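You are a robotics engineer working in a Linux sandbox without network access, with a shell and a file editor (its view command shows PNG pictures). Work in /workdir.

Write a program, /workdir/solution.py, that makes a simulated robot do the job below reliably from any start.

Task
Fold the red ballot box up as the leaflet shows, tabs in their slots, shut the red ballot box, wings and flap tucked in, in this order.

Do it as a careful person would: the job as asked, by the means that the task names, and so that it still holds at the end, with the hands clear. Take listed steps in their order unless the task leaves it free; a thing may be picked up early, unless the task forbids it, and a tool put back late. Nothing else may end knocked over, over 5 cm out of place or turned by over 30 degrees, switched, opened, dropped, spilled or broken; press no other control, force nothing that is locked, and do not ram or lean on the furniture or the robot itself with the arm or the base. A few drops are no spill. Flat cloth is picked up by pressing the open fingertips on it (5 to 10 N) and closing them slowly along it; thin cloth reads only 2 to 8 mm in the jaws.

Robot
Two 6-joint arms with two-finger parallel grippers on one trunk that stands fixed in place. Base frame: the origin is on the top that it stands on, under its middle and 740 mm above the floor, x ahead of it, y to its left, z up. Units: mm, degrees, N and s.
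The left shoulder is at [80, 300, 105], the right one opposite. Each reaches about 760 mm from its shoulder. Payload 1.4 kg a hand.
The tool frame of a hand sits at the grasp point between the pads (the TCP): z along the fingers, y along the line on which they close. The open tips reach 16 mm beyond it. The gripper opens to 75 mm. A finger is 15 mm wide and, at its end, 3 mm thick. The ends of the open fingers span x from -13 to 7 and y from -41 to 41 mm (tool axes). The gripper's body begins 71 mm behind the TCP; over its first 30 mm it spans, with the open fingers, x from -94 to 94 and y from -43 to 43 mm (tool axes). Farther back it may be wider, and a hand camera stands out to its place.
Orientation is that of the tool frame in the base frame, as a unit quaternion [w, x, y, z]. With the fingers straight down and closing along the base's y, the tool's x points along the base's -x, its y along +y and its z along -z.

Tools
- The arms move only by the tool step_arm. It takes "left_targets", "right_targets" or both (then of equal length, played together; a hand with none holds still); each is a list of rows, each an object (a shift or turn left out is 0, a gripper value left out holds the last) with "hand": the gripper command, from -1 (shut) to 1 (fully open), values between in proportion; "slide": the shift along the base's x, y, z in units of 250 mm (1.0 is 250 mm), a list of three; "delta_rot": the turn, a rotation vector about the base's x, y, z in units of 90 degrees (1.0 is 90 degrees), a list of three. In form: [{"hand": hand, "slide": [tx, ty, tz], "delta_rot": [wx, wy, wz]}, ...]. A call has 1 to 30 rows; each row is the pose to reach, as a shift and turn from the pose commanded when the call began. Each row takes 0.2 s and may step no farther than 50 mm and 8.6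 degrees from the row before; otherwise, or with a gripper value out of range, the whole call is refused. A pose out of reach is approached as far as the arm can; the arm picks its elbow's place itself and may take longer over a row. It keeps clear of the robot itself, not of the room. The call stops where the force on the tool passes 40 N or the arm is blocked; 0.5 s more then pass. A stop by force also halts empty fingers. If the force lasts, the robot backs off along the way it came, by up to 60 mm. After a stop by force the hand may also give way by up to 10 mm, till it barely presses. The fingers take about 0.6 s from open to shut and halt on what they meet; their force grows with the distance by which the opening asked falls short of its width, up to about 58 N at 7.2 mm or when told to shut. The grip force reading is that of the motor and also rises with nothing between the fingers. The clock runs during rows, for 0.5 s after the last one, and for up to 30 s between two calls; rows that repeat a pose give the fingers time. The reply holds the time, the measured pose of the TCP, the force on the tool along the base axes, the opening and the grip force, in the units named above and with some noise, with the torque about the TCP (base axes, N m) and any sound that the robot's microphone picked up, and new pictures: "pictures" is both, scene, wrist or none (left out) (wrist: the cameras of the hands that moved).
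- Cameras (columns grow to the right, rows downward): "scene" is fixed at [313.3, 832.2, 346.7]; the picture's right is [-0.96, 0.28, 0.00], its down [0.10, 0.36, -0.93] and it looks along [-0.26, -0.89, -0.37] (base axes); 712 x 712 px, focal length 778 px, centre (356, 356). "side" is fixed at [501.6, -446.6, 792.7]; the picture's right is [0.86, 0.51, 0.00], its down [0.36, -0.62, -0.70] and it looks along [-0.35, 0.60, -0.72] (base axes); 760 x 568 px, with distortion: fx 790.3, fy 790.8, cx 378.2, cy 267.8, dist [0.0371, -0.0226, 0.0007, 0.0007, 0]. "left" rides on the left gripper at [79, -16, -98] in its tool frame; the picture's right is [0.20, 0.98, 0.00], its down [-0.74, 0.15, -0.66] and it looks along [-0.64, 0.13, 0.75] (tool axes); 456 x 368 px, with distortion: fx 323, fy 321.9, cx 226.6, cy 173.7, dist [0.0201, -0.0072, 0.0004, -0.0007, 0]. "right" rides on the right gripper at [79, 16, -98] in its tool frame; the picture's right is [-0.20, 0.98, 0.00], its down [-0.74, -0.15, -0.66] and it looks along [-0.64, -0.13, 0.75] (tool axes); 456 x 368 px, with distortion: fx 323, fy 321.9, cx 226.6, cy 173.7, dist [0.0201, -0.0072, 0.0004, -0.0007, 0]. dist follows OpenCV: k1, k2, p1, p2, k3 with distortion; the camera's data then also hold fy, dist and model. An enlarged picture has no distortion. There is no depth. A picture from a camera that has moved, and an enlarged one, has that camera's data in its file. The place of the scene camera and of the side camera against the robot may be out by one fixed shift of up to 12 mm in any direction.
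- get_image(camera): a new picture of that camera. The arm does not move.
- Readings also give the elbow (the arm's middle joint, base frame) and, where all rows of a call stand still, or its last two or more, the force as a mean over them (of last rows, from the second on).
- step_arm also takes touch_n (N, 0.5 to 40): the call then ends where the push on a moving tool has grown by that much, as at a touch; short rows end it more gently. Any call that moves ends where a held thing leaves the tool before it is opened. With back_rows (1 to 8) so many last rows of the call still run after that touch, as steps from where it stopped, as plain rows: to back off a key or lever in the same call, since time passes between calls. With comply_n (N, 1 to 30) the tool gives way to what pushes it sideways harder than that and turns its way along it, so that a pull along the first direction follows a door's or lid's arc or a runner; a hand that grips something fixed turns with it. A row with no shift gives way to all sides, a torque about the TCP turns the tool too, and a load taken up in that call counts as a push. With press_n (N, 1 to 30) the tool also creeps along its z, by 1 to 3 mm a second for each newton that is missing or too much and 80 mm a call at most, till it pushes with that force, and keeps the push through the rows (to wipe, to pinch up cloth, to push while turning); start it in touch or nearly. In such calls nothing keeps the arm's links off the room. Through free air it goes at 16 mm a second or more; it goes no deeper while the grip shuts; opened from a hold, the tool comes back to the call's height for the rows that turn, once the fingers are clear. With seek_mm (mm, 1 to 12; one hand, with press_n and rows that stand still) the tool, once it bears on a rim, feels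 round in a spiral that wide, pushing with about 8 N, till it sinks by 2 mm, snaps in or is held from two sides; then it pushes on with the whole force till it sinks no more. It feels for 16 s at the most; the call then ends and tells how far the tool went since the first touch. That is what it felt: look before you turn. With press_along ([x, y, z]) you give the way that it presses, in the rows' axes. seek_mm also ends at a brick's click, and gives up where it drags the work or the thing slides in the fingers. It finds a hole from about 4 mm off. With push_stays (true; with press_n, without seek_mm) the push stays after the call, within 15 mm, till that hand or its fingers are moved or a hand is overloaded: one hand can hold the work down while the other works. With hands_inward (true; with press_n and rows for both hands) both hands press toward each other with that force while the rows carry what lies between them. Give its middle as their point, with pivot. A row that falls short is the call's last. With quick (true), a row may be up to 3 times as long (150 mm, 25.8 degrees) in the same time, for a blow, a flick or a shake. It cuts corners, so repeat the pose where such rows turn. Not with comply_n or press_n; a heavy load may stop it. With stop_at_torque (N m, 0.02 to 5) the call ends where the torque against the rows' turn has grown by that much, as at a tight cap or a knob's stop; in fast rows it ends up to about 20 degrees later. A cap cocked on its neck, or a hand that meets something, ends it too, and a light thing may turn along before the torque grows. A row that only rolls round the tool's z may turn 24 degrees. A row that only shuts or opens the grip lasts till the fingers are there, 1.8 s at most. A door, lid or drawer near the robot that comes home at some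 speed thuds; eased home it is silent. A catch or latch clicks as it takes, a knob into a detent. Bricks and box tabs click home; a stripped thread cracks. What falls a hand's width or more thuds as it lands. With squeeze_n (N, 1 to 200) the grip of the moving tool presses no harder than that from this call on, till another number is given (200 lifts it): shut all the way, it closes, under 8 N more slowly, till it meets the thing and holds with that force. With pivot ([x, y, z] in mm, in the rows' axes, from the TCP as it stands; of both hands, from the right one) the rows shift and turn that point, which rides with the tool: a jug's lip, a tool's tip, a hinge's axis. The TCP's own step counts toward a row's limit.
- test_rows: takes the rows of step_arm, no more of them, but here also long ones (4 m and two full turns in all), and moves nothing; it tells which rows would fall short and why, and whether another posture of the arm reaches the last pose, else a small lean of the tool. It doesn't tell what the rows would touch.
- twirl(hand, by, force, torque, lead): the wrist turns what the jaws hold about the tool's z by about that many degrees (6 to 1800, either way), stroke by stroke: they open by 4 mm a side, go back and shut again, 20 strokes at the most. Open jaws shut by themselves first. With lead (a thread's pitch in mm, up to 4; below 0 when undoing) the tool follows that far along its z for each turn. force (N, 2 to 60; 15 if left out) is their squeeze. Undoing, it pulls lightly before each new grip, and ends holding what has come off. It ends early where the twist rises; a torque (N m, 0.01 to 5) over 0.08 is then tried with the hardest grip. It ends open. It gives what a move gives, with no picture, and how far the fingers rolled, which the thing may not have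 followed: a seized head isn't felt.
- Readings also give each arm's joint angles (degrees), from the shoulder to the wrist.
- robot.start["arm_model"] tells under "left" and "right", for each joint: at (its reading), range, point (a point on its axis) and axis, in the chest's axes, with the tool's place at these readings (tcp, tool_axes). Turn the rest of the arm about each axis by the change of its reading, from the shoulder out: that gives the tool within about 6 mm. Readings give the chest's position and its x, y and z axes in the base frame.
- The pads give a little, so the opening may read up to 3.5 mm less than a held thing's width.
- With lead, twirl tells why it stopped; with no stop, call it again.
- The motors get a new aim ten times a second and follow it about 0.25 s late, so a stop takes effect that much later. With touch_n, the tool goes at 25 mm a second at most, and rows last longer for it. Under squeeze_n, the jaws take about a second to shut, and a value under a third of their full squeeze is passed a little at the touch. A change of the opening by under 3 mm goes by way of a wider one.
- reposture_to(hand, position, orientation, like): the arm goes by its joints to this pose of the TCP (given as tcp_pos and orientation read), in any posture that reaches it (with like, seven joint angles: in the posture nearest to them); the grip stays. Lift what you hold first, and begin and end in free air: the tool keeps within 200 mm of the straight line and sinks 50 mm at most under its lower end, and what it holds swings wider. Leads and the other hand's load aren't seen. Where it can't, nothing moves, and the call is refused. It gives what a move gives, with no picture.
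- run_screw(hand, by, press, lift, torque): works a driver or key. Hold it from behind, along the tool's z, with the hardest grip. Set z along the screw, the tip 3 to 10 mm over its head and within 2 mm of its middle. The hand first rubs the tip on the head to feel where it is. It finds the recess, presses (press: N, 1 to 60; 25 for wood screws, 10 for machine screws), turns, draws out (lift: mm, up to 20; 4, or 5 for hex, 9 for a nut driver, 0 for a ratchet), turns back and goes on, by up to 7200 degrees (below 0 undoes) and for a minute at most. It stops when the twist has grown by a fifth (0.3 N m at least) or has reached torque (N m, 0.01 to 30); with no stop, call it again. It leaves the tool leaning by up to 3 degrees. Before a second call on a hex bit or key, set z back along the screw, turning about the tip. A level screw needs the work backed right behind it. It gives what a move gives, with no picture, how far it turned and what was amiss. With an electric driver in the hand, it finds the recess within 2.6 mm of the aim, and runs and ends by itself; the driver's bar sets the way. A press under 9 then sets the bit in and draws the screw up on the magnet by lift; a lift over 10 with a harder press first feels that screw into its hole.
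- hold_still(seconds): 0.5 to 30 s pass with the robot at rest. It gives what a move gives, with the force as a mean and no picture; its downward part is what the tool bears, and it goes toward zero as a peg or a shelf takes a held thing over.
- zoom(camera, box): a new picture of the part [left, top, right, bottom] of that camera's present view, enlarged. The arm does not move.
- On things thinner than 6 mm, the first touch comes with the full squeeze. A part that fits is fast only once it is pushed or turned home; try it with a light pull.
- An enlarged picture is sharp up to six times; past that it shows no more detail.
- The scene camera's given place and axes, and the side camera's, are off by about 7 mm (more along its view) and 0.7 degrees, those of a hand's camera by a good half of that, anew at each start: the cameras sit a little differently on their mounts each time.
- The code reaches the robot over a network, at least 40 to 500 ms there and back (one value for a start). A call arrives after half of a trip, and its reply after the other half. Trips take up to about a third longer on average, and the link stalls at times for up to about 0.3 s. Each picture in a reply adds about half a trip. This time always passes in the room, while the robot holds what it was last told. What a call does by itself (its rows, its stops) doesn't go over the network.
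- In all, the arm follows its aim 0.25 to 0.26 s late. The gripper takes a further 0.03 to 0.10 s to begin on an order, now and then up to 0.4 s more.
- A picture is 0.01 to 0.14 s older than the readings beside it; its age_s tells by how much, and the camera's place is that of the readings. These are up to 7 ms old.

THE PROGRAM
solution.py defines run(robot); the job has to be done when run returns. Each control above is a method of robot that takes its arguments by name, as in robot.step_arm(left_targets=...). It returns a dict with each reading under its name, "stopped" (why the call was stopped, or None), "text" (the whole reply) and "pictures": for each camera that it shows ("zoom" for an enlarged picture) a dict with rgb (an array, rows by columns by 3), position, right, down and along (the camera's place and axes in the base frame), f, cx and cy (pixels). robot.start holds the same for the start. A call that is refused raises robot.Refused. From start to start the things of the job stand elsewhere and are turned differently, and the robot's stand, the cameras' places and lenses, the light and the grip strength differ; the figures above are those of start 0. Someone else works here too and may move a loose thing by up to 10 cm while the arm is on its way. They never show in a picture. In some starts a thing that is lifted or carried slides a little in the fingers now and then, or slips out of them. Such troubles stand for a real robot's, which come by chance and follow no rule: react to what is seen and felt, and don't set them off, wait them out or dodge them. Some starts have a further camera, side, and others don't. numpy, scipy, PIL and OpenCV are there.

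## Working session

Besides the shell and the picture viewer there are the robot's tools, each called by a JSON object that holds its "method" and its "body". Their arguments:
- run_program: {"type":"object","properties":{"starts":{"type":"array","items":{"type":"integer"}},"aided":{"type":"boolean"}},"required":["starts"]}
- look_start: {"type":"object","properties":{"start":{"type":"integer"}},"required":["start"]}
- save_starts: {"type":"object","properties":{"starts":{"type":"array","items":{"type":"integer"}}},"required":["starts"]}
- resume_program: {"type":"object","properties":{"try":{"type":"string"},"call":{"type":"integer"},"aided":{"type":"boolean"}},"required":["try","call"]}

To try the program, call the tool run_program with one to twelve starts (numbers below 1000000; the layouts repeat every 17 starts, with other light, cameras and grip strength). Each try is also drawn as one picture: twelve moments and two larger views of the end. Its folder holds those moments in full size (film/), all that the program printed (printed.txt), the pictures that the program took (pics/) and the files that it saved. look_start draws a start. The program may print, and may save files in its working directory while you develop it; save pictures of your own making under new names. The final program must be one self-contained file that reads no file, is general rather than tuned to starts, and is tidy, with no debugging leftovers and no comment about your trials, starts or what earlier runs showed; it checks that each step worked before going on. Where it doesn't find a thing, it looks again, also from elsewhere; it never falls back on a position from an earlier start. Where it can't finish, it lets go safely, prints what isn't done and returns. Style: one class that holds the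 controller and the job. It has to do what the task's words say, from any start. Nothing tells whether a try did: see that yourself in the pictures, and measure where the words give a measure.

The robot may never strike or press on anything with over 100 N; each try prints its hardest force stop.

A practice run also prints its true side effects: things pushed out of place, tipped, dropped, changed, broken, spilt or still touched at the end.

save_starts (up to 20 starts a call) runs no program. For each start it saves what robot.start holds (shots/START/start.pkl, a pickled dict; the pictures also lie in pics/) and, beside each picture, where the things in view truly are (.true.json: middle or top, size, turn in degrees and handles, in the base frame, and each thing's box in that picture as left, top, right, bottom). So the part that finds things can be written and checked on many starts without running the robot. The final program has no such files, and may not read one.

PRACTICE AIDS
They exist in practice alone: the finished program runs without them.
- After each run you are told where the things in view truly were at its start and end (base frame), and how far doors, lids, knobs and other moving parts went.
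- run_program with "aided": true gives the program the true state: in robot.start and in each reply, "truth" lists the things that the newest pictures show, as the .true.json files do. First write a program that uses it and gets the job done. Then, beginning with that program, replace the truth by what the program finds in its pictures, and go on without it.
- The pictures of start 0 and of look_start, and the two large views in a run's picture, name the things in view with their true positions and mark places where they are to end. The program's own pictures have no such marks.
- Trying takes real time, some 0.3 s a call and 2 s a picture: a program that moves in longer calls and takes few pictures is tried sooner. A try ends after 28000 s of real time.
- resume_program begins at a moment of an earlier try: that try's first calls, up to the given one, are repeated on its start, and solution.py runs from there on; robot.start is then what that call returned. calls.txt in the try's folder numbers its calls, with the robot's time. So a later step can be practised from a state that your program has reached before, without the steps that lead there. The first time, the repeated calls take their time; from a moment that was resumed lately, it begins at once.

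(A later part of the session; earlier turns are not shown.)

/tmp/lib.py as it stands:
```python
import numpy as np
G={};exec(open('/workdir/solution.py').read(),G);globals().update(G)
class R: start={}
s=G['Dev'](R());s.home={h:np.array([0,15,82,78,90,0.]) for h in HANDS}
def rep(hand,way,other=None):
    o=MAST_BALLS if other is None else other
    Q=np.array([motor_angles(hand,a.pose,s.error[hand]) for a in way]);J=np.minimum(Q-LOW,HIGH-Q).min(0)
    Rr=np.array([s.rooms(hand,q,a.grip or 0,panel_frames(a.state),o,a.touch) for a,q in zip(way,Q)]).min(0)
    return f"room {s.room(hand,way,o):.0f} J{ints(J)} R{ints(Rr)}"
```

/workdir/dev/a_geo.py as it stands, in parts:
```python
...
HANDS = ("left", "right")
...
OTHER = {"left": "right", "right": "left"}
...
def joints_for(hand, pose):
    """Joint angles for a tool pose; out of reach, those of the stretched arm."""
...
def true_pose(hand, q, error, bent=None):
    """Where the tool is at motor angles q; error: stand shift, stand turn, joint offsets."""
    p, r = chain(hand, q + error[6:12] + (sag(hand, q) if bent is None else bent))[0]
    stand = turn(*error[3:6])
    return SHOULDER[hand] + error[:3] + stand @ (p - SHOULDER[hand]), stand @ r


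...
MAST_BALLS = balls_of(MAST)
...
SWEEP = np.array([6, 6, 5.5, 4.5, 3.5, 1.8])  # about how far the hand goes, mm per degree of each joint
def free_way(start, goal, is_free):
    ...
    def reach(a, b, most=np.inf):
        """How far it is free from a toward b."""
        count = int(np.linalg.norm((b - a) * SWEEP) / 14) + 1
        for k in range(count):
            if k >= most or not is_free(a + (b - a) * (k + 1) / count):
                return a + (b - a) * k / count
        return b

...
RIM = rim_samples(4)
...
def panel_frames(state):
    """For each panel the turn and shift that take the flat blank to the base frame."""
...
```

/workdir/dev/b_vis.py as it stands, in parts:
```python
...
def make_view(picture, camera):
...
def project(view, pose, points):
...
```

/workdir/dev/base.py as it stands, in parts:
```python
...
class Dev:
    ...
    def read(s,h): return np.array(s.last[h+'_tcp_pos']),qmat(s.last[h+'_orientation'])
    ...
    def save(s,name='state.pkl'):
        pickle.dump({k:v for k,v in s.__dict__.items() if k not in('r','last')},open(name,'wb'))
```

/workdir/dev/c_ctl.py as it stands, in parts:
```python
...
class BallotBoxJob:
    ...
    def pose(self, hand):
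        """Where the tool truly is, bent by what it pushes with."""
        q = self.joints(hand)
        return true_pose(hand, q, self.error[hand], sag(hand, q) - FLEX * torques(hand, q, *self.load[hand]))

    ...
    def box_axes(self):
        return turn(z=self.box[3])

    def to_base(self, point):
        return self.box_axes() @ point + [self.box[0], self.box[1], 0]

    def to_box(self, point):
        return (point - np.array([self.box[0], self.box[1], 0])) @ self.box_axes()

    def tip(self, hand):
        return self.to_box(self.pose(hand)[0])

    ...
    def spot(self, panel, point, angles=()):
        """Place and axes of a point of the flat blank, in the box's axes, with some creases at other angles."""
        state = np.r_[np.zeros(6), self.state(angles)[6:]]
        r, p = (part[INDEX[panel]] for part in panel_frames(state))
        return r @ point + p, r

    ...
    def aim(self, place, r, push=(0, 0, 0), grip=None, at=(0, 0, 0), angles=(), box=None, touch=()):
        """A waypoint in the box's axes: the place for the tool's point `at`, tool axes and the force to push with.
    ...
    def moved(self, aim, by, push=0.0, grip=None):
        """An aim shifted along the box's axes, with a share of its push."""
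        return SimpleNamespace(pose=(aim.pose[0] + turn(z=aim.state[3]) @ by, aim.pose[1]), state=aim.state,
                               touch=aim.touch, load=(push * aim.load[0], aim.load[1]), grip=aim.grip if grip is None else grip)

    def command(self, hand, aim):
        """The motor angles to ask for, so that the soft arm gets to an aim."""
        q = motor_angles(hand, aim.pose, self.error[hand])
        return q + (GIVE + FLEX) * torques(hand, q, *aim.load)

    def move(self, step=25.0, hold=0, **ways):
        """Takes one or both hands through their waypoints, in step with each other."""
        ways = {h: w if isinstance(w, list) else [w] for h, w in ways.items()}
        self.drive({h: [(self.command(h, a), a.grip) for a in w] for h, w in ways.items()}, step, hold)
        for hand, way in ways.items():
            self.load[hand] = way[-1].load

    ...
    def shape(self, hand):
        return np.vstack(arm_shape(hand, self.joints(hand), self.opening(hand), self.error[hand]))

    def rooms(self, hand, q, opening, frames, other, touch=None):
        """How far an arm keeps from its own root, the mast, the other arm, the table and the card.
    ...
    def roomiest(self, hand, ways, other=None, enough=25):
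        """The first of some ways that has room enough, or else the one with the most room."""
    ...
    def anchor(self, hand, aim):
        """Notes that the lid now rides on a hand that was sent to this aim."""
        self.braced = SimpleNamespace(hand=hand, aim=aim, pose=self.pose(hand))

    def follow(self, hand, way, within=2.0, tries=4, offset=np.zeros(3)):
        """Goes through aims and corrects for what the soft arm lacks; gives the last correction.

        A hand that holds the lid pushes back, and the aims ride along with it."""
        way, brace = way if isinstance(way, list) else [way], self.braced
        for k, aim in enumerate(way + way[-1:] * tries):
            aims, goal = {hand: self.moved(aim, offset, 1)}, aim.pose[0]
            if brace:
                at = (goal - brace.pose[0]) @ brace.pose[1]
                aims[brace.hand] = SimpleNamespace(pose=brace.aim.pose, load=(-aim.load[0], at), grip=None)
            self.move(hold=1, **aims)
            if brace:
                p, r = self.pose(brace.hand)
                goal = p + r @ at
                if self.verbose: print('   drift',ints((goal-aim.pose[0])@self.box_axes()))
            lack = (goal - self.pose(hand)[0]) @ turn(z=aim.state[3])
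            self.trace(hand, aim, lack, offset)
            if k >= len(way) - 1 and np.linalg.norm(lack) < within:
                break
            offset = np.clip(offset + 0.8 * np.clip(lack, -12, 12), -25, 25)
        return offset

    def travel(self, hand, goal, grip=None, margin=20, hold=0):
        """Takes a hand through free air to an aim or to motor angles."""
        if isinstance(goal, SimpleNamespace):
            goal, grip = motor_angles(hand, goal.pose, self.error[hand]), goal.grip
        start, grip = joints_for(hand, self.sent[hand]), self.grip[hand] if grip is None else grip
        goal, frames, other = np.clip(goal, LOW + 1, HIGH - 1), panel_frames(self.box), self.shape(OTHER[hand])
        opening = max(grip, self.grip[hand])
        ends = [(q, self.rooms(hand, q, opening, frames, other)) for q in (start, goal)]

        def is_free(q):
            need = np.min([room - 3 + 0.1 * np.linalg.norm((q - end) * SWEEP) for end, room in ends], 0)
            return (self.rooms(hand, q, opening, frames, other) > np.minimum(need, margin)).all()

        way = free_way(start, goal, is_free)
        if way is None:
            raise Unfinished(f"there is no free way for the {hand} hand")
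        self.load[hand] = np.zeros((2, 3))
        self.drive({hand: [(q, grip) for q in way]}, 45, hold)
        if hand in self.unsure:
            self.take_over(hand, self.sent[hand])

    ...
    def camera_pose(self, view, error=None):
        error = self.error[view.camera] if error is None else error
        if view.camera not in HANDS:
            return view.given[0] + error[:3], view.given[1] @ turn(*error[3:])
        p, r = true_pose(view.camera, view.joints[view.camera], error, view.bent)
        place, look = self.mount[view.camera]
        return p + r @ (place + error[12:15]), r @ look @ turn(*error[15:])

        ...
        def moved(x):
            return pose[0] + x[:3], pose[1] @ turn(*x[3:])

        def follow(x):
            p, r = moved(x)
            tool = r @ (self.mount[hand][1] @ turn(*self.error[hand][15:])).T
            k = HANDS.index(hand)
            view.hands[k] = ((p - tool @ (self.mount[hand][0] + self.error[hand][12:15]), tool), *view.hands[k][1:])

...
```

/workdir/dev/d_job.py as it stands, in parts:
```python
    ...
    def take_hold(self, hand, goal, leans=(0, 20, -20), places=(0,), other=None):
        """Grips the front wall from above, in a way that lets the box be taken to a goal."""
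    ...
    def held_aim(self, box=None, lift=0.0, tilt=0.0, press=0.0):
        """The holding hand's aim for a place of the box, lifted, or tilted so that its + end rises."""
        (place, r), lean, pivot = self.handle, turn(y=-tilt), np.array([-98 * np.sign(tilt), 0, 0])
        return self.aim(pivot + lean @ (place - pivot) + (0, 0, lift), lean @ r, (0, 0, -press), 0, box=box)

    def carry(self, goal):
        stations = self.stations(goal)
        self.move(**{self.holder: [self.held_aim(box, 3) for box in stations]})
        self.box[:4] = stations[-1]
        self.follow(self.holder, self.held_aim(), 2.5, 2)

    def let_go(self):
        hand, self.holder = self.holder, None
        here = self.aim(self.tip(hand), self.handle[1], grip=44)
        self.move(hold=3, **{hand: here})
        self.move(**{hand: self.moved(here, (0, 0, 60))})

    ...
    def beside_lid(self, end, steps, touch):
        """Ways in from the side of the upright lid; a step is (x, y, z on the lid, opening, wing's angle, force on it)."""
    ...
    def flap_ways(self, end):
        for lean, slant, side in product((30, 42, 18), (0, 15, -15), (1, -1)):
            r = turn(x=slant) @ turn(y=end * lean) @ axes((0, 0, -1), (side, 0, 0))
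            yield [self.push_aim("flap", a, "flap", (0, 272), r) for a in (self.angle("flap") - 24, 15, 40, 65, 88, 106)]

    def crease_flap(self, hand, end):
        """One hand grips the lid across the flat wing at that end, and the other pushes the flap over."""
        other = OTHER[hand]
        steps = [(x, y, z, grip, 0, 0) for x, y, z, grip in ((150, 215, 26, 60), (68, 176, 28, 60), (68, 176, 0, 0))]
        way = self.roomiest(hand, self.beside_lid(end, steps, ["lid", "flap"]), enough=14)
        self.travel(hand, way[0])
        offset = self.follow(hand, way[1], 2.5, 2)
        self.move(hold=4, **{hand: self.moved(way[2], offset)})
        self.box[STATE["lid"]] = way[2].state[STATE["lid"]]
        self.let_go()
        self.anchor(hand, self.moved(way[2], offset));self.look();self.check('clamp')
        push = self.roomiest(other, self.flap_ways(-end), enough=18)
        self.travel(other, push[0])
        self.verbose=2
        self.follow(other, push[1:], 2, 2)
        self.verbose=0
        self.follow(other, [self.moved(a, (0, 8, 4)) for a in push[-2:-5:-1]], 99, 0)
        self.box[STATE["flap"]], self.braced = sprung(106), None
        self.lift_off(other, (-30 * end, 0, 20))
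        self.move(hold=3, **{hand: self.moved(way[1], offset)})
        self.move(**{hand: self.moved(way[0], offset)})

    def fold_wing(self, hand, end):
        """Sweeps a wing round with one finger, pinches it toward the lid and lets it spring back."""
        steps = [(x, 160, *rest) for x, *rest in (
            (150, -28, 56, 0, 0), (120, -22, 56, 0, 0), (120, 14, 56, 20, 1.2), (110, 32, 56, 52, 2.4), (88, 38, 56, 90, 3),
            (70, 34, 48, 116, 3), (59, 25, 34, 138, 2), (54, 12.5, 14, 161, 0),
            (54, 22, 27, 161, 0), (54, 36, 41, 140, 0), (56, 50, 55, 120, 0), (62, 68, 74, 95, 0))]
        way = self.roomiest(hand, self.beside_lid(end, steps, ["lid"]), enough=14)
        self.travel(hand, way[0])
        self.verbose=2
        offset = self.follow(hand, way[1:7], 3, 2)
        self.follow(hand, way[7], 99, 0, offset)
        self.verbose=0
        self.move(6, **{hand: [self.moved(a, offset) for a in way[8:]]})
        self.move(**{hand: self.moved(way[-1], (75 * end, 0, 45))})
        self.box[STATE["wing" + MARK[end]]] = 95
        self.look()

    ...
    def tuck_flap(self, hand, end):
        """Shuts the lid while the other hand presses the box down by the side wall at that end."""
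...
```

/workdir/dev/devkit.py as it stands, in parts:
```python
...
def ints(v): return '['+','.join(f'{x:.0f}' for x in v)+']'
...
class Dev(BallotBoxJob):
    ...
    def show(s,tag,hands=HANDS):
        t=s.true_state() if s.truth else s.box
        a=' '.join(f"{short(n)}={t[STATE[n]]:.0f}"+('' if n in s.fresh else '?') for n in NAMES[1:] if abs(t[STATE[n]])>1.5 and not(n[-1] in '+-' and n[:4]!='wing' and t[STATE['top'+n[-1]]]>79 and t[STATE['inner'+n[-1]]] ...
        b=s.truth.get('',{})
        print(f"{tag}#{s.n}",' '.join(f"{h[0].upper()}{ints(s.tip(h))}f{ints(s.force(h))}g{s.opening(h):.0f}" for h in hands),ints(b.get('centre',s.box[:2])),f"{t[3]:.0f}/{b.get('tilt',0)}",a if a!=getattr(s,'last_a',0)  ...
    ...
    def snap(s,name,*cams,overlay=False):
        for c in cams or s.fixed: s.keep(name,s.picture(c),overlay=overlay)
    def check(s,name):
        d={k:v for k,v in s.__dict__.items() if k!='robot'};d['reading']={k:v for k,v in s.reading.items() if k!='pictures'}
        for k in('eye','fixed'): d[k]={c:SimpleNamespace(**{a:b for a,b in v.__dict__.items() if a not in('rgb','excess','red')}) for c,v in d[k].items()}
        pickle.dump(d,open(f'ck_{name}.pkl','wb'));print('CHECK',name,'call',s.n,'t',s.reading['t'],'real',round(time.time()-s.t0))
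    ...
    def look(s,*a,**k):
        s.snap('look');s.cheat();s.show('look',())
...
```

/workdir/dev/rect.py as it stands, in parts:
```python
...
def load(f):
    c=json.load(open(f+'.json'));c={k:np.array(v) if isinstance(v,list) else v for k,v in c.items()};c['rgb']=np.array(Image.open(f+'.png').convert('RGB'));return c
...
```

View /workdir/pics/m.png

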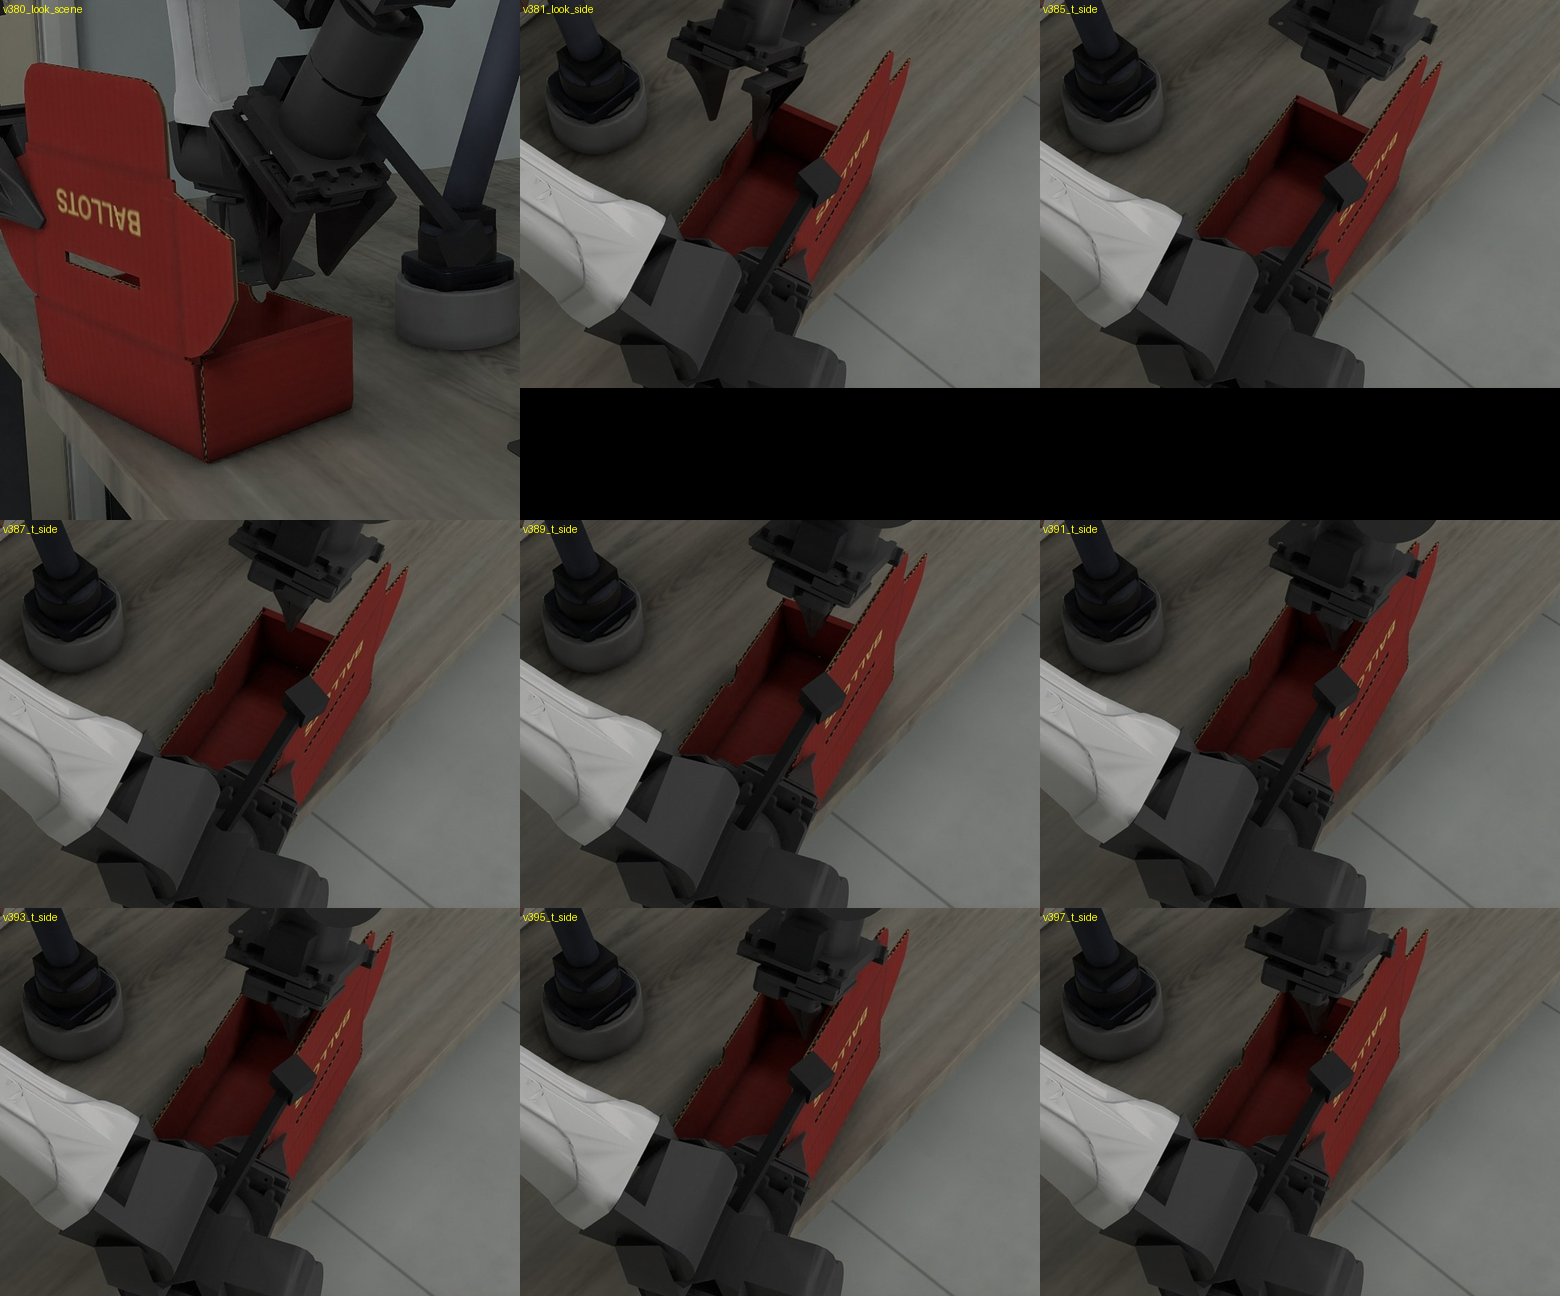

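```bash
cd /workdir && sed -n 374,392p runs/047_start11/calls.txt | cut -c1-250; ./mk 047 clamp; cat > /tmp/s5.py <<'E'
exec(open('/tmp/lib.py').read())
print(s.box, s.tip('left'), s.tip('right'), s.unsure)
push=s.roomiest('left',s.flap_ways(-1),enough=18)
for a in push: print(ints(s.to_box(a.pose[0])),ints(a.load[0]@s.box_axes()),ints(s.command('left',a)), ints(s.to_box(true_pose('left',s.command('left',a),s.error['left'])[0])))
print(s.spot('flap',(0,286,0))[0])
print(s.box_axes().T@push[0].pose[1])
E
python3 /tmp/s5.py
```

```text
374 645.1 s step_arm
375 647.0 s step_arm
376 648.3 s step_arm
377 650.2 s step_arm
378 651.9 s step_arm
379 653.4 s step_arm
380 653.8 s zoom
381 654.4 s zoom
382 657.9 s step_arm
383 659.0 s reposture_to
384 660.7 s step_arm
385 661.1 s zoom
386 662.7 s step_arm
387 663.0 s zoom
388 664.5 s step_arm
389 664.9 s zoom
390 666.5 s step_arm
391 666.8 s zoom
392 668.4 s step_arm
/workdir/runs/047_start11/ck_clamp.pkl call 381
[226.9  18.3   0.  -76.6   0.    0.   89.6  85.3   3.6   0.5  89.5  89.5  89.6  80.8  98.4   0.2  89.5  89.5  89.6  85.3  94.    1.1] [-40.8 -62.6  78.7] [ 66.8  63.  120.6] {'left'}
[0,96,207] [0,0,0] [39,10,73,75,72,-32] [-0,96,207]
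[-0,57,217] [0,-3,-1] [45,6,77,78,71,-26] [-5,37,213]
[-0,41,210] [0,-3,-3] [47,4,81,76,72,-23] [-9,18,200]
[0,27,197] [0,-2,-4] [49,1,87,72,75,-22] [-10,13,184]
[-0,21,181] [-0,-0,-4] [50,-0,93,67,77,-21] [-10,17,166]
[-0,21,167] [-0,1,-4] [50,-1,97,63,79,-21] [-9,25,154]
[  0.   64.4 230.8]
[[-0.9 -0.   0.5]
 [ 0.   1.  -0. ]
 [-0.5  0.  -0.9]]
```

```bash
cd /workdir && ls runs/047_start11/pics | head -12; cat runs/047_start11/pics/443_zoom.json; cat > /tmp/s6.py <<'E'
exec(open('/tmp/lib.py').read())
import json
from PIL import Image
d='/workdir/runs/047_start11/pics/'
def view(n,cam):
    j=json.load(open(d+n+'.json'));print(j);j['rgb']=np.array(Image.open(d+n+'.png').convert('RGB'))
    return j
j=view('448_zoom','side')
E
python3 /tmp/s6.py
```

```text
430_zoom.json
430_zoom.png
435_zoom.json
435_zoom.png
436_zoom.json
436_zoom.png
443_zoom.json
443_zoom.png
444_zoom.json
444_zoom.png
448_zoom.json
448_zoom.png
{"position": [491.6, 786.7, 324.1], "right": [-0.8228, 0.5683, 0.0], "down": [0.117, 0.1695, -0.9786], "along": [-0.5561, -0.8052, -0.2059], "f": 1640.4, "cx": 698.3, "cy": 229.5, "age_s": 0.09}{'position': [558.4, -371.7, 846.3], 'right': [0.7396, 0.6731, 0.0], 'down': [0.5092, -0.5596, -0.6539], 'along': [-0.4401, 0.4836, -0.7566], 'f': 1506.7, 'cx': 327.2, 'cy': 87.4, 'age_s': 0.099}
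```

```bash
cd /workdir && cat > /tmp/s6.py <<'E'
exec(open('/tmp/lib.py').read())
import json
from PIL import Image
d='/workdir/runs/047_start11/pics/'
def view(n,cam):
    j=json.load(open(d+n+'.json'));j['rgb']=np.array(Image.open(d+n+'.png').convert('RGB'))
    return make_view(j,cam)
ims=[]
for n,box,tip in(('444_zoom',None,(-40.8,-62.6,78.7)),('448_zoom',(233,22,-79.6),(-2,43,210))):
    v=view(n,'side');pose=s.camera_pose(v);st=s.box.copy()
    if box: st[[0,1,3]]=box
    im=v.rgb.copy();r,p=panel_frames(st);pan=RIM[:,0].astype(int)
    for u in project(v,pose,np.einsum("nij,nj->ni", r[pan, :, :2], RIM[:, 1:3]) + p[pan]): cv2.circle(im,tuple(np.round(u).astype(int).tolist()),1,(0,255,255),-1)
    u=project(v,pose,s.to_base(np.array(tip,float)));cv2.circle(im,tuple(np.round(u).astype(int).tolist()),3,(0,255,0),-1)
    ims.append(im)
Image.fromarray(np.hstack(ims)).save('pics/m.png')
E
python3 /tmp/s6.py
```

```text
(no output)
```

View /workdir/pics/m.png

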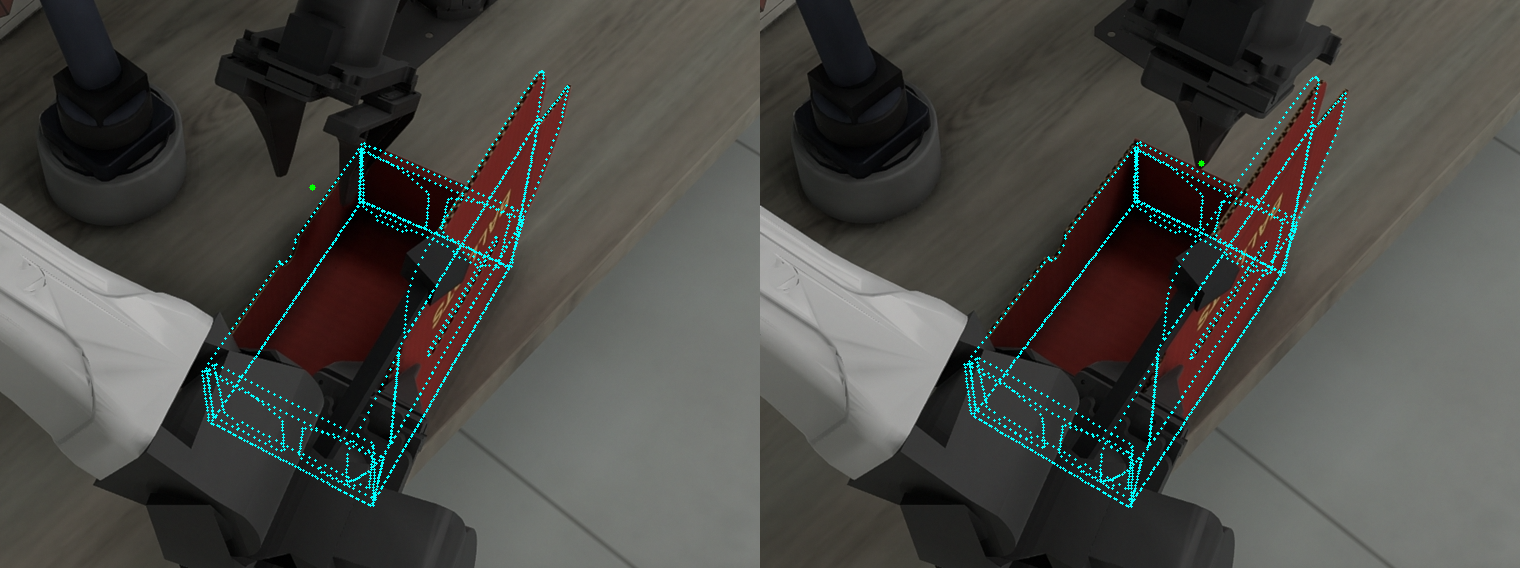

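```bash
cd /workdir && cat > /tmp/s5.py <<'E'
exec(open('/tmp/lib.py').read())
push=s.roomiest('left',s.flap_ways(-1),enough=18)
print('sent',ints(s.to_box(true_pose('left',joints_for('left',s.sent['left']),s.error['left'])[0])),'is',ints(s.tip('left')))
def drive(ways,step=25,hold=0):
    q0=joints_for('left',s.sent['left']);fr=panel_frames(s.box);o=s.shape('right')
    for q,g in ways['left']:
        for t in np.linspace(0,1,8)[1:]:
            qq=q0+(q-q0)*t;print(ints(s.to_box(true_pose('left',qq,s.error['left'])[0])),ints(s.rooms('left',qq,44,fr,o)))
        q0=q;print()
s.drive=drive;s.unsure=set()
s.travel('left',push[0])
E
python3 /tmp/s5.py; ls runs/047_start11/film
```

```text
sent [-38,-59,83] is [-41,-63,79]
[-28,-58,112] [78,109,110,112,52]
[-20,-56,142] [98,121,93,141,59]
[-15,-54,172] [112,137,83,169,55]
[-11,-52,202] [120,157,81,198,55]
[-10,-50,232] [122,170,89,227,63]
[-11,-50,262] [119,179,103,255,78]
[-14,-49,291] [112,187,118,283,98]

[-8,-29,279] [116,203,99,272,80]
[-4,-8,266] [122,220,83,261,57]
[-0,13,254] [127,227,69,251,33]
[1,34,242] [133,225,61,240,11]
[2,55,230] [138,223,58,230,11]
[2,75,218] [144,221,56,220,9]
[-0,96,207] [150,221,44,209,3]

00_633s.png
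01_633s.png
02_666s.png
03_666s.png
04_703s.png
05_703s.png
06_740s.png
07_740s.png
08_779s.png
09_779s.png
10_811s.png
11_811s.png
```

```bash
cd /workdir && python3 - <<'E'
import re
p='dev/c_ctl.py';t=open(p).read()
t=t.replace("""        opening = max(grip, self.grip[hand])
        ends""","""        opening = min(grip, self.grip[hand])
        ends""")
t=t.replace("room - 3 + 0.1 * np.linalg.norm","room - 3 + 0.15 * np.linalg.norm")
t=t.replace("""        self.drive({hand: [(q, grip) for q in way]}, 45, hold)
""","""        way = [start] * (2 if opening < self.grip[hand] - 10 else 0) + [q for q in way for _ in range(2)]
        self.drive({hand: [(q, opening) for q in way[:-1]] + [(goal, grip)] * (3 if grip > opening else 1)}, 45, hold)
""")
t=t.replace("load=(-aim.load[0], at), grip=None)","load=(aim.load[0] * (-1, -1, 0), at), grip=None)")
open(p,'w').write(t)
p='dev/a_geo.py';t=open(p).read()
t=t.replace("* SWEEP) / 14) + 1","* SWEEP) / 11) + 1")
open(p,'w').write(t)
p='dev/d_job.py';t=open(p).read()
t=t.replace("""self.anchor(hand, self.moved(way[2], offset));self.look();self.check('clamp')
        push""","""self.anchor(hand, self.moved(way[2], offset));self.look();self.check('clamp')
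        self.push_flap(hand, end, way, offset)

    def push_flap(self, hand, end, way, offset):
        other = OTHER[hand]
        push""")
open(p,'w').write(t)
E
cat > dev/exp.py <<'E'
def run(robot):
    s=Dev(robot);s.home={h:np.array([0,15,82,78,90,0.]) for h in HANDS}
    g=(225,15,-77)
    steps = [(x, y, z, grip, 0, 0) for x, y, z, grip in ((150, 215, 26, 60), (68, 176, 28, 60), (68, 176, 0, 0))]
    way = s.roomiest('right', s.beside_lid(1, steps, ["lid", "flap"]), MAST_BALLS,enough=14)
    s.push_flap('right',1,way,np.zeros(3))
    for h in HANDS: s.travel(h,s.home[h])
    s.look();s.check('flap')
    s.take_hold('left',g,(38,),(-38,));s.carry(g);s.move(left=s.held_aim(press=6));s.look()
    s.fold_wing('right',1);s.check('wing1')
    s.travel('right',s.home['right'])
    g=(225,-15,-103);s.carry(g);s.let_go();s.travel('left',s.home['left']);s.look()
    s.take_hold('right',g,(-38,),(38,));s.carry(g);s.move(right=s.held_aim(press=6));s.look()
    s.fold_wing('left',-1);s.travel('left',s.home['left'])
    s.carry((238,0,-92));s.let_go();s.travel('right',s.home['right'])
    s.look();s.check('wings')
    s.tuck_flap('left',1)
E
sed -i 's/        self.verbose=2\n        offset = self.follow(hand, way\[1:7\]/XX/' dev/d_job.py
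python3 - <<'E'
p='/workdir/dev/d_job.py';t=open(p).read()
t=t.replace("""        self.verbose=2
        offset = self.follow(hand, way[1:7], 3, 2)
        self.follow(hand, way[7], 99, 0, offset)
        self.verbose=0
""","""        offset = self.follow(hand, way[1:7], 3, 2)
        self.follow(hand, way[7], 99, 0, offset);self.snap('pinch','side');self.show('pinch',[hand])
""")
open(p,'w').write(t)
E
./mk 047 clamp && python3 dev/off.py
```

```text
/workdir/runs/047_start11/ck_clamp.pkl call 381
 plan right [31,167,238,193,119,12] z [-69,-0,-72] x [-72,0,69] q [20,6,115,53,43,100] 0.0s
 plan left [39,137,213,38,205,37] z [50,-0,-87] x [-87,0,-50] q [50,-1,97,63,79,-21] 0.0s
   drift [-1,-2,1]
   drift [-1,-2,1]
   drift [-1,-2,1]
   drift [-1,-2,1]
   drift [-1,-2,1]
 plan left [85,65,82,234,50,18] z [62,-0,-79] x [-79,-0,-62] q [63,-19,146,18,81,-9] 0.0s
 plan right [45,144,196,73,86,25] z [-79,-0,-62] x [-62,0,79] q [19,1,129,41,35,101] 0.1s
 plan right [81,51,82,246,50,18] z [-62,-0,-79] x [79,0,-62] q [65,-23,148,17,79,-8] 0.0s
 plan left [37,164,196,73,86,25] z [79,-0,-62] x [62,0,79] q [20,5,126,43,38,104] 0.1s
 plan left [50,139,51,51,102,27] z [42,56,-71] x [-91,26,-33] q [83,1,125,23,123,-24] 0.1s
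 plan right [105,81,194,57,69,13] z [-74,-17,-65] x [-0,-97,26] q [13,4,136,39,61,20] 0.1s
 plan left [48,124,113,42,104,39] z [-0,34,-94] x [-100,0,0] q [73,18,97,61,108,-18] 0.0s
```

{"method": "resume_program", "body": {"try": "047_start11", "call": 381, "aided": true}}

```text
start 11: the program ran to its end; ended at 875 s after 135 calls; force stops 0; side effects: none; picture: runs/048_start11/film.png
truly, at the start (base frame, mm): red ballot box middle [186.0, 17.0, 2.0], turned 80.0 degrees; red ballot box right inner wall middle [223.0, 212.0, 2.0], turned to 0.0 degrees (shut 90.0, open 0.0); red ballot box right front ear middle [293.0, 119.0, 2.0], turned to -0.0 degrees (shut 90.0, open 0.0); red ballot box right wall top middle [216.0, 179.0, 2.0], turned to 0.0 degrees (shut 90.0, open 0.0); red ballot box left front ear middle [250.0, -117.0, 2.0], turned to -0.0 degrees (shut 90.0, open 0.0); red ballot box right outer wall middle [210.0, 144.0, 2.0], turned to -0.0 degrees (shut 90.0, open 0.0); red ballot box left inner wall middle [150.0, -179.0, 2.0], turned to 0.0 degrees (shut 90.0, open 0.0); red ballot box left wall top middle [157.0, -146.0, 2.0], turned to 0.0 degrees (shut 90.0, open 0.0); red ballot box left outer wall middle [163.0, -111.0, 2.0], turned to -0.0 degrees (shut 90.0, open 0.0); red ballot box right back ear middle [123.0, 150.0, 2.0], turned to -0.0 degrees (shut 90.0, open 0.0); red ballot box front wall middle [273.0, 1.0, 2.0], turned to 0.0 degrees (shut 90.0, open 0.0); red ballot box left back ear middle [80.0, -86.0, 2.0], turned to 0.0 degrees (shut 90.0, open 0.0); red ballot box right lid wing middle [34.0, 157.0, 2.0], turned to 0.0 degrees (shut 90.0, open 0.0); red ballot box back wall middle [100.0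, 32.0, 2.0], turned to -0.0 degrees (shut 90.0, open 0.0)
truly, at the end (base frame, mm): red ballot box middle [188.0, -10.0, 2.0], turned -109.0 degrees; red ballot box tuck flap middle [128.0, 11.0, 133.0], turned to 12.7 degrees (shut 90.0, open 0.0); red ballot box lid middle [196.0, -12.0, 94.0], turned to 56.5 degrees (shut 90.0, open 0.0); red ballot box right back ear middle [185.0, -110.0, 31.0], turned to 89.5 degrees (shut 90.0, open 0.0); red ballot box right wall top middle [156.0, -100.0, 65.0], turned to 80.9 degrees (shut 90.0, open 0.0); red ballot box right outer wall middle [155.0, -103.0, 33.0], turned to 89.6 degrees (shut 90.0, open 0.0); red ballot box right inner wall middle [158.0, -96.0, 35.0], turned to 98.4 degrees (shut 90.0, open 0.0); red ballot box right lid wing middle [155.0, -91.0, 74.0], turned to 88.3 degrees (shut 90.0, open 0.0); red ballot box front wall middle [135.0, 9.0, 33.0], turned to 90.3 degrees (shut 90.0, open 0.0); red ballot box left lid wing middle [213.0, 74.0, 74.0], turned to 89.1 degrees (shut 90.0, open 0.0); red ballot box left wall top middle [220.0, 80.0, 65.0], turned to 85.5 degrees (shut 90.0, open 0.0); red ballot box back wall middle [241.0, -28.0, 33.0], turned to 91.2 degrees (shut 90.0, open 0.0); red ballot box left inner wall middle [218.0, 76.0, 34.0], turned to 93.8 degrees (shut 90.0, open 0.0); red ballot box left outer wall middle [221.0, 83.0, 33.0], turned to 89.6 degrees (shut 90.0, open 0.0); ballot box leaflet middle [-264.0, 140.0, 133.0], turned 96.0 degrees
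truly, parts that move: red ballot box right inner wall turns from 90 (shut) to 0 (open) degrees: 0 at the start, 0 to 98.4 on the way, 98.4 at the end; red ballot box right front ear turns from 90 (shut) to 0 (open) degrees: -0 at the start, -0 to 89.5 on the way, 89.5 at the end; red ballot box right wall top turns from 90 (shut) to 0 (open) degrees: 0 at the start, 0 to 80.9 on the way, 80.9 at the end; red ballot box left front ear turns from 90 (shut) to 0 (open) degrees: -0 at the start, -0 to 89.5 on the way, 89.5 at the end; red ballot box right outer wall turns from 90 (shut) to 0 (open) degrees: -0 at the start, -0 to 90.3 on the way, 89.6 at the end; red ballot box left inner wall turns from 90 (shut) to 0 (open) degrees: 0 at the start, 0 to 94 on the way, 93.8 at the end; red ballot box left wall top turns from 90 (shut) to 0 (open) degrees: 0 at the start, 0 to 85.5 on the way, 85.5 at the end; red ballot box left outer wall turns from 90 (shut) to 0 (open) degrees: -0 at the start, -0 to 89.6 on the way, 89.6 at the end
-23,-12]off[2,-11,6]#389 L[-1,39,208]f[-1,5,6]g0 [216,12,2] -73/0 F=90 B=86 L=6 P=18 w+=2
   drift [2,-15,-1]
 lack[-4,-32,-11]off[4,-20,-3]#391 L[6,37,190]f[-2,7,8]g0 [215,10,2] -72/0 F=90 B=86 L=6 P=23 w+=2
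   drift [2,-17,-2]
 lack[-8,-37,-14]off[1,-25,-12]#393 L[10,40,179]f[-0,6,9]g0 [215,10,2] -73/0 F=90 B=87 L=6 P=27 w+=2
   drift [2,-18,-2]
 lack[-8,-38,-11]off[-6,-25,-21]#395 L[10,41,177]f[-2,6,11]g0 [214,10,2] -73/0 F=90 B=88 L=6 P=29 w+=2
   drift [2,-18,-2]
 lack[-7,-38,-11]off[-12,-25,-25]#397 L[9,41,176]f[-0,5,11]g0 [214,10,2] -73/0 F=90 B=88 L=6 P=30 w+=2
look#407  [214,16,2] -74/0 F=90 B=88 P=14
CHECK flap call 407 t 692.4 real 102
look#416  [223,14,2] -77/0 
pinch#425 R[56,50,107]f[2,-1,1]g14 [222,14,2] -77/0 F=90 B=90 P=14 w+=162
look#429  [222,14,2] -77/0 F=90 B=90 P=14 w+=87
CHECK wing1 call 429 t 729.5 real 177
look#438  [224,-17,2] -103/0 
look#447  [223,-19,2] -104/0 
pinch#458 L[-56,48,105]f[-3,-1,-0]g14 [222,-19,2] -103/0 F=90 B=91 P=14 w+=87 w-=162
look#462  [222,-19,2] -103/0 F=90 B=91 P=14 w+=87 w-=89
look#471  [234,-4,2] -93/0 
CHECK wings call 471 t 813.7 real 348
pin#480 L[-309,130,134]f[-0,-1,-0]g74 R[136,1,9]f[-0,1,7]g0 [234,-4,2] -92/0 
 lack[1,-3,4]off[0,0,0]#483 L[39,68,208]f[1,1,1]g0 [234,-4,2] -92/0 
 lack[6,-11,8]off[1,-2,4]#485 L[34,3,167]f[2,1,3]g0 [227,-5,11] -95/9 F=90 B=91 L=13 P=19 w+=87 w-=89
 lack[5,-11,-8]off[6,-11,10]#487 L[35,-22,149]f[1,1,3]g0 [222,-7,8] -95/7 F=90 B=91 L=30 P=14 w+=87 w-=89
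 lack[4,-6,-9]off[10,-20,4]#489 L[36,-35,121]f[1,0,2]g0 [214,-9,2] -96/0 F=90 B=91 L=49 P=13 w+=88 w-=89
 lack[1,-4,-10]off[13,-25,-3]#491 L[39,-39,105]f[1,-0,3]g0 [217,-11,2] -97/0 F=90 B=91 L=61 P=13 w+=88 w-=89
 lack[1,-4,-3]off[14,-25,-11]#493 L[39,-39,98]f[0,1,2]g0 [218,-11,2] -97/0 F=90 B=91 L=65 P=13 w+=88 w-=89
 lack[1,-4,0]off[15,-25,-13]#495 L[39,-39,95]f[0,1,3]g0 [218,-11,2] -97/0 F=90 B=91 L=68 P=13 w+=89 w-=89
 lack[1,-4,0]off[15,-25,-13]#497 L[39,-39,94]f[-0,1,2]g0 [217,-11,2] -97/0 
 lack[-0,-6,-3]off[16,-25,-13]#499 L[40,-40,84]f[-0,0,3]g0 [218,-11,2] -97/0 F=90 B=91 L=75 P=13 w+=89 w-=89
 lack[-2,-7,-3]off[16,-25,-15]#501 L[42,-41,73]f[-0,0,2]g0 [218,-11,2] -97/0 F=90 B=91 L=83 P=13 w+=89 w-=89
 lack[-1,-7,-2]off[15,-25,-18]#503 L[41,-41,72]f[-0,0,2]g0 [218,-11,2] -97/0 F=90 B=91 L=84 P=13 w+=89 w-=89
look#506  [197,-14,2] -105/0 F=90 B=91 L=71 P=13 w+=89 w-=89
CHECK tucked call 506 t 859.1 real 446
shut#514 L[1,-29,67]f[1,1,7]g0 R[114,63,9]f[-0,1,6]g0 [194,-11,2] -108/0 F=90 B=91 L=88 P=13 w+=89 w-=89
```

```bash
cd /workdir && head -12 runs/048_start11/printed.txt; ./v 4 480 'v38|v39|v47[89]|v48[035]' '048*'
```

```text
   drift [-0,0,1]
 lack[2,-1,7]off[0,0,0]#385 L[-2,59,211]f[-0,5,1]g0 [224,18,3] -76/1 F=90 B=85 L=4 P=11
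   drift [0,-6,1]
 lack[1,-16,1]off[1,-1,5]#387 L[-1,51,210]f[-0,5,2]g0 [218,14,2] -75/0 F=90 B=85 L=4 P=13 w+=2
   drift [1,-11,-1]
 lack[2,-23,-12]off[2,-11,6]#389 L[-1,39,208]f[-1,5,6]g0 [216,12,2] -73/0 F=90 B=86 L=6 P=18 w+=2
   drift [2,-15,-1]
 lack[-4,-32,-11]off[4,-20,-3]#391 L[6,37,190]f[-2,7,8]g0 [215,10,2] -72/0 F=90 B=86 L=6 P=23 w+=2
   drift [2,-17,-2]
 lack[-8,-37,-14]off[1,-25,-12]#393 L[10,40,179]f[-0,6,9]g0 [215,10,2] -73/0 F=90 B=87 L=6 P=27 w+=2
   drift [2,-18,-2]
 lack[-8,-38,-11]off[-6,-25,-21]#395 L[10,41,177]f[-2,6,11]g0 [214,10,2] -73/0 F=90 B=88 L=6 P=29 w+=2
/workdir/runs/048_start11 11
```

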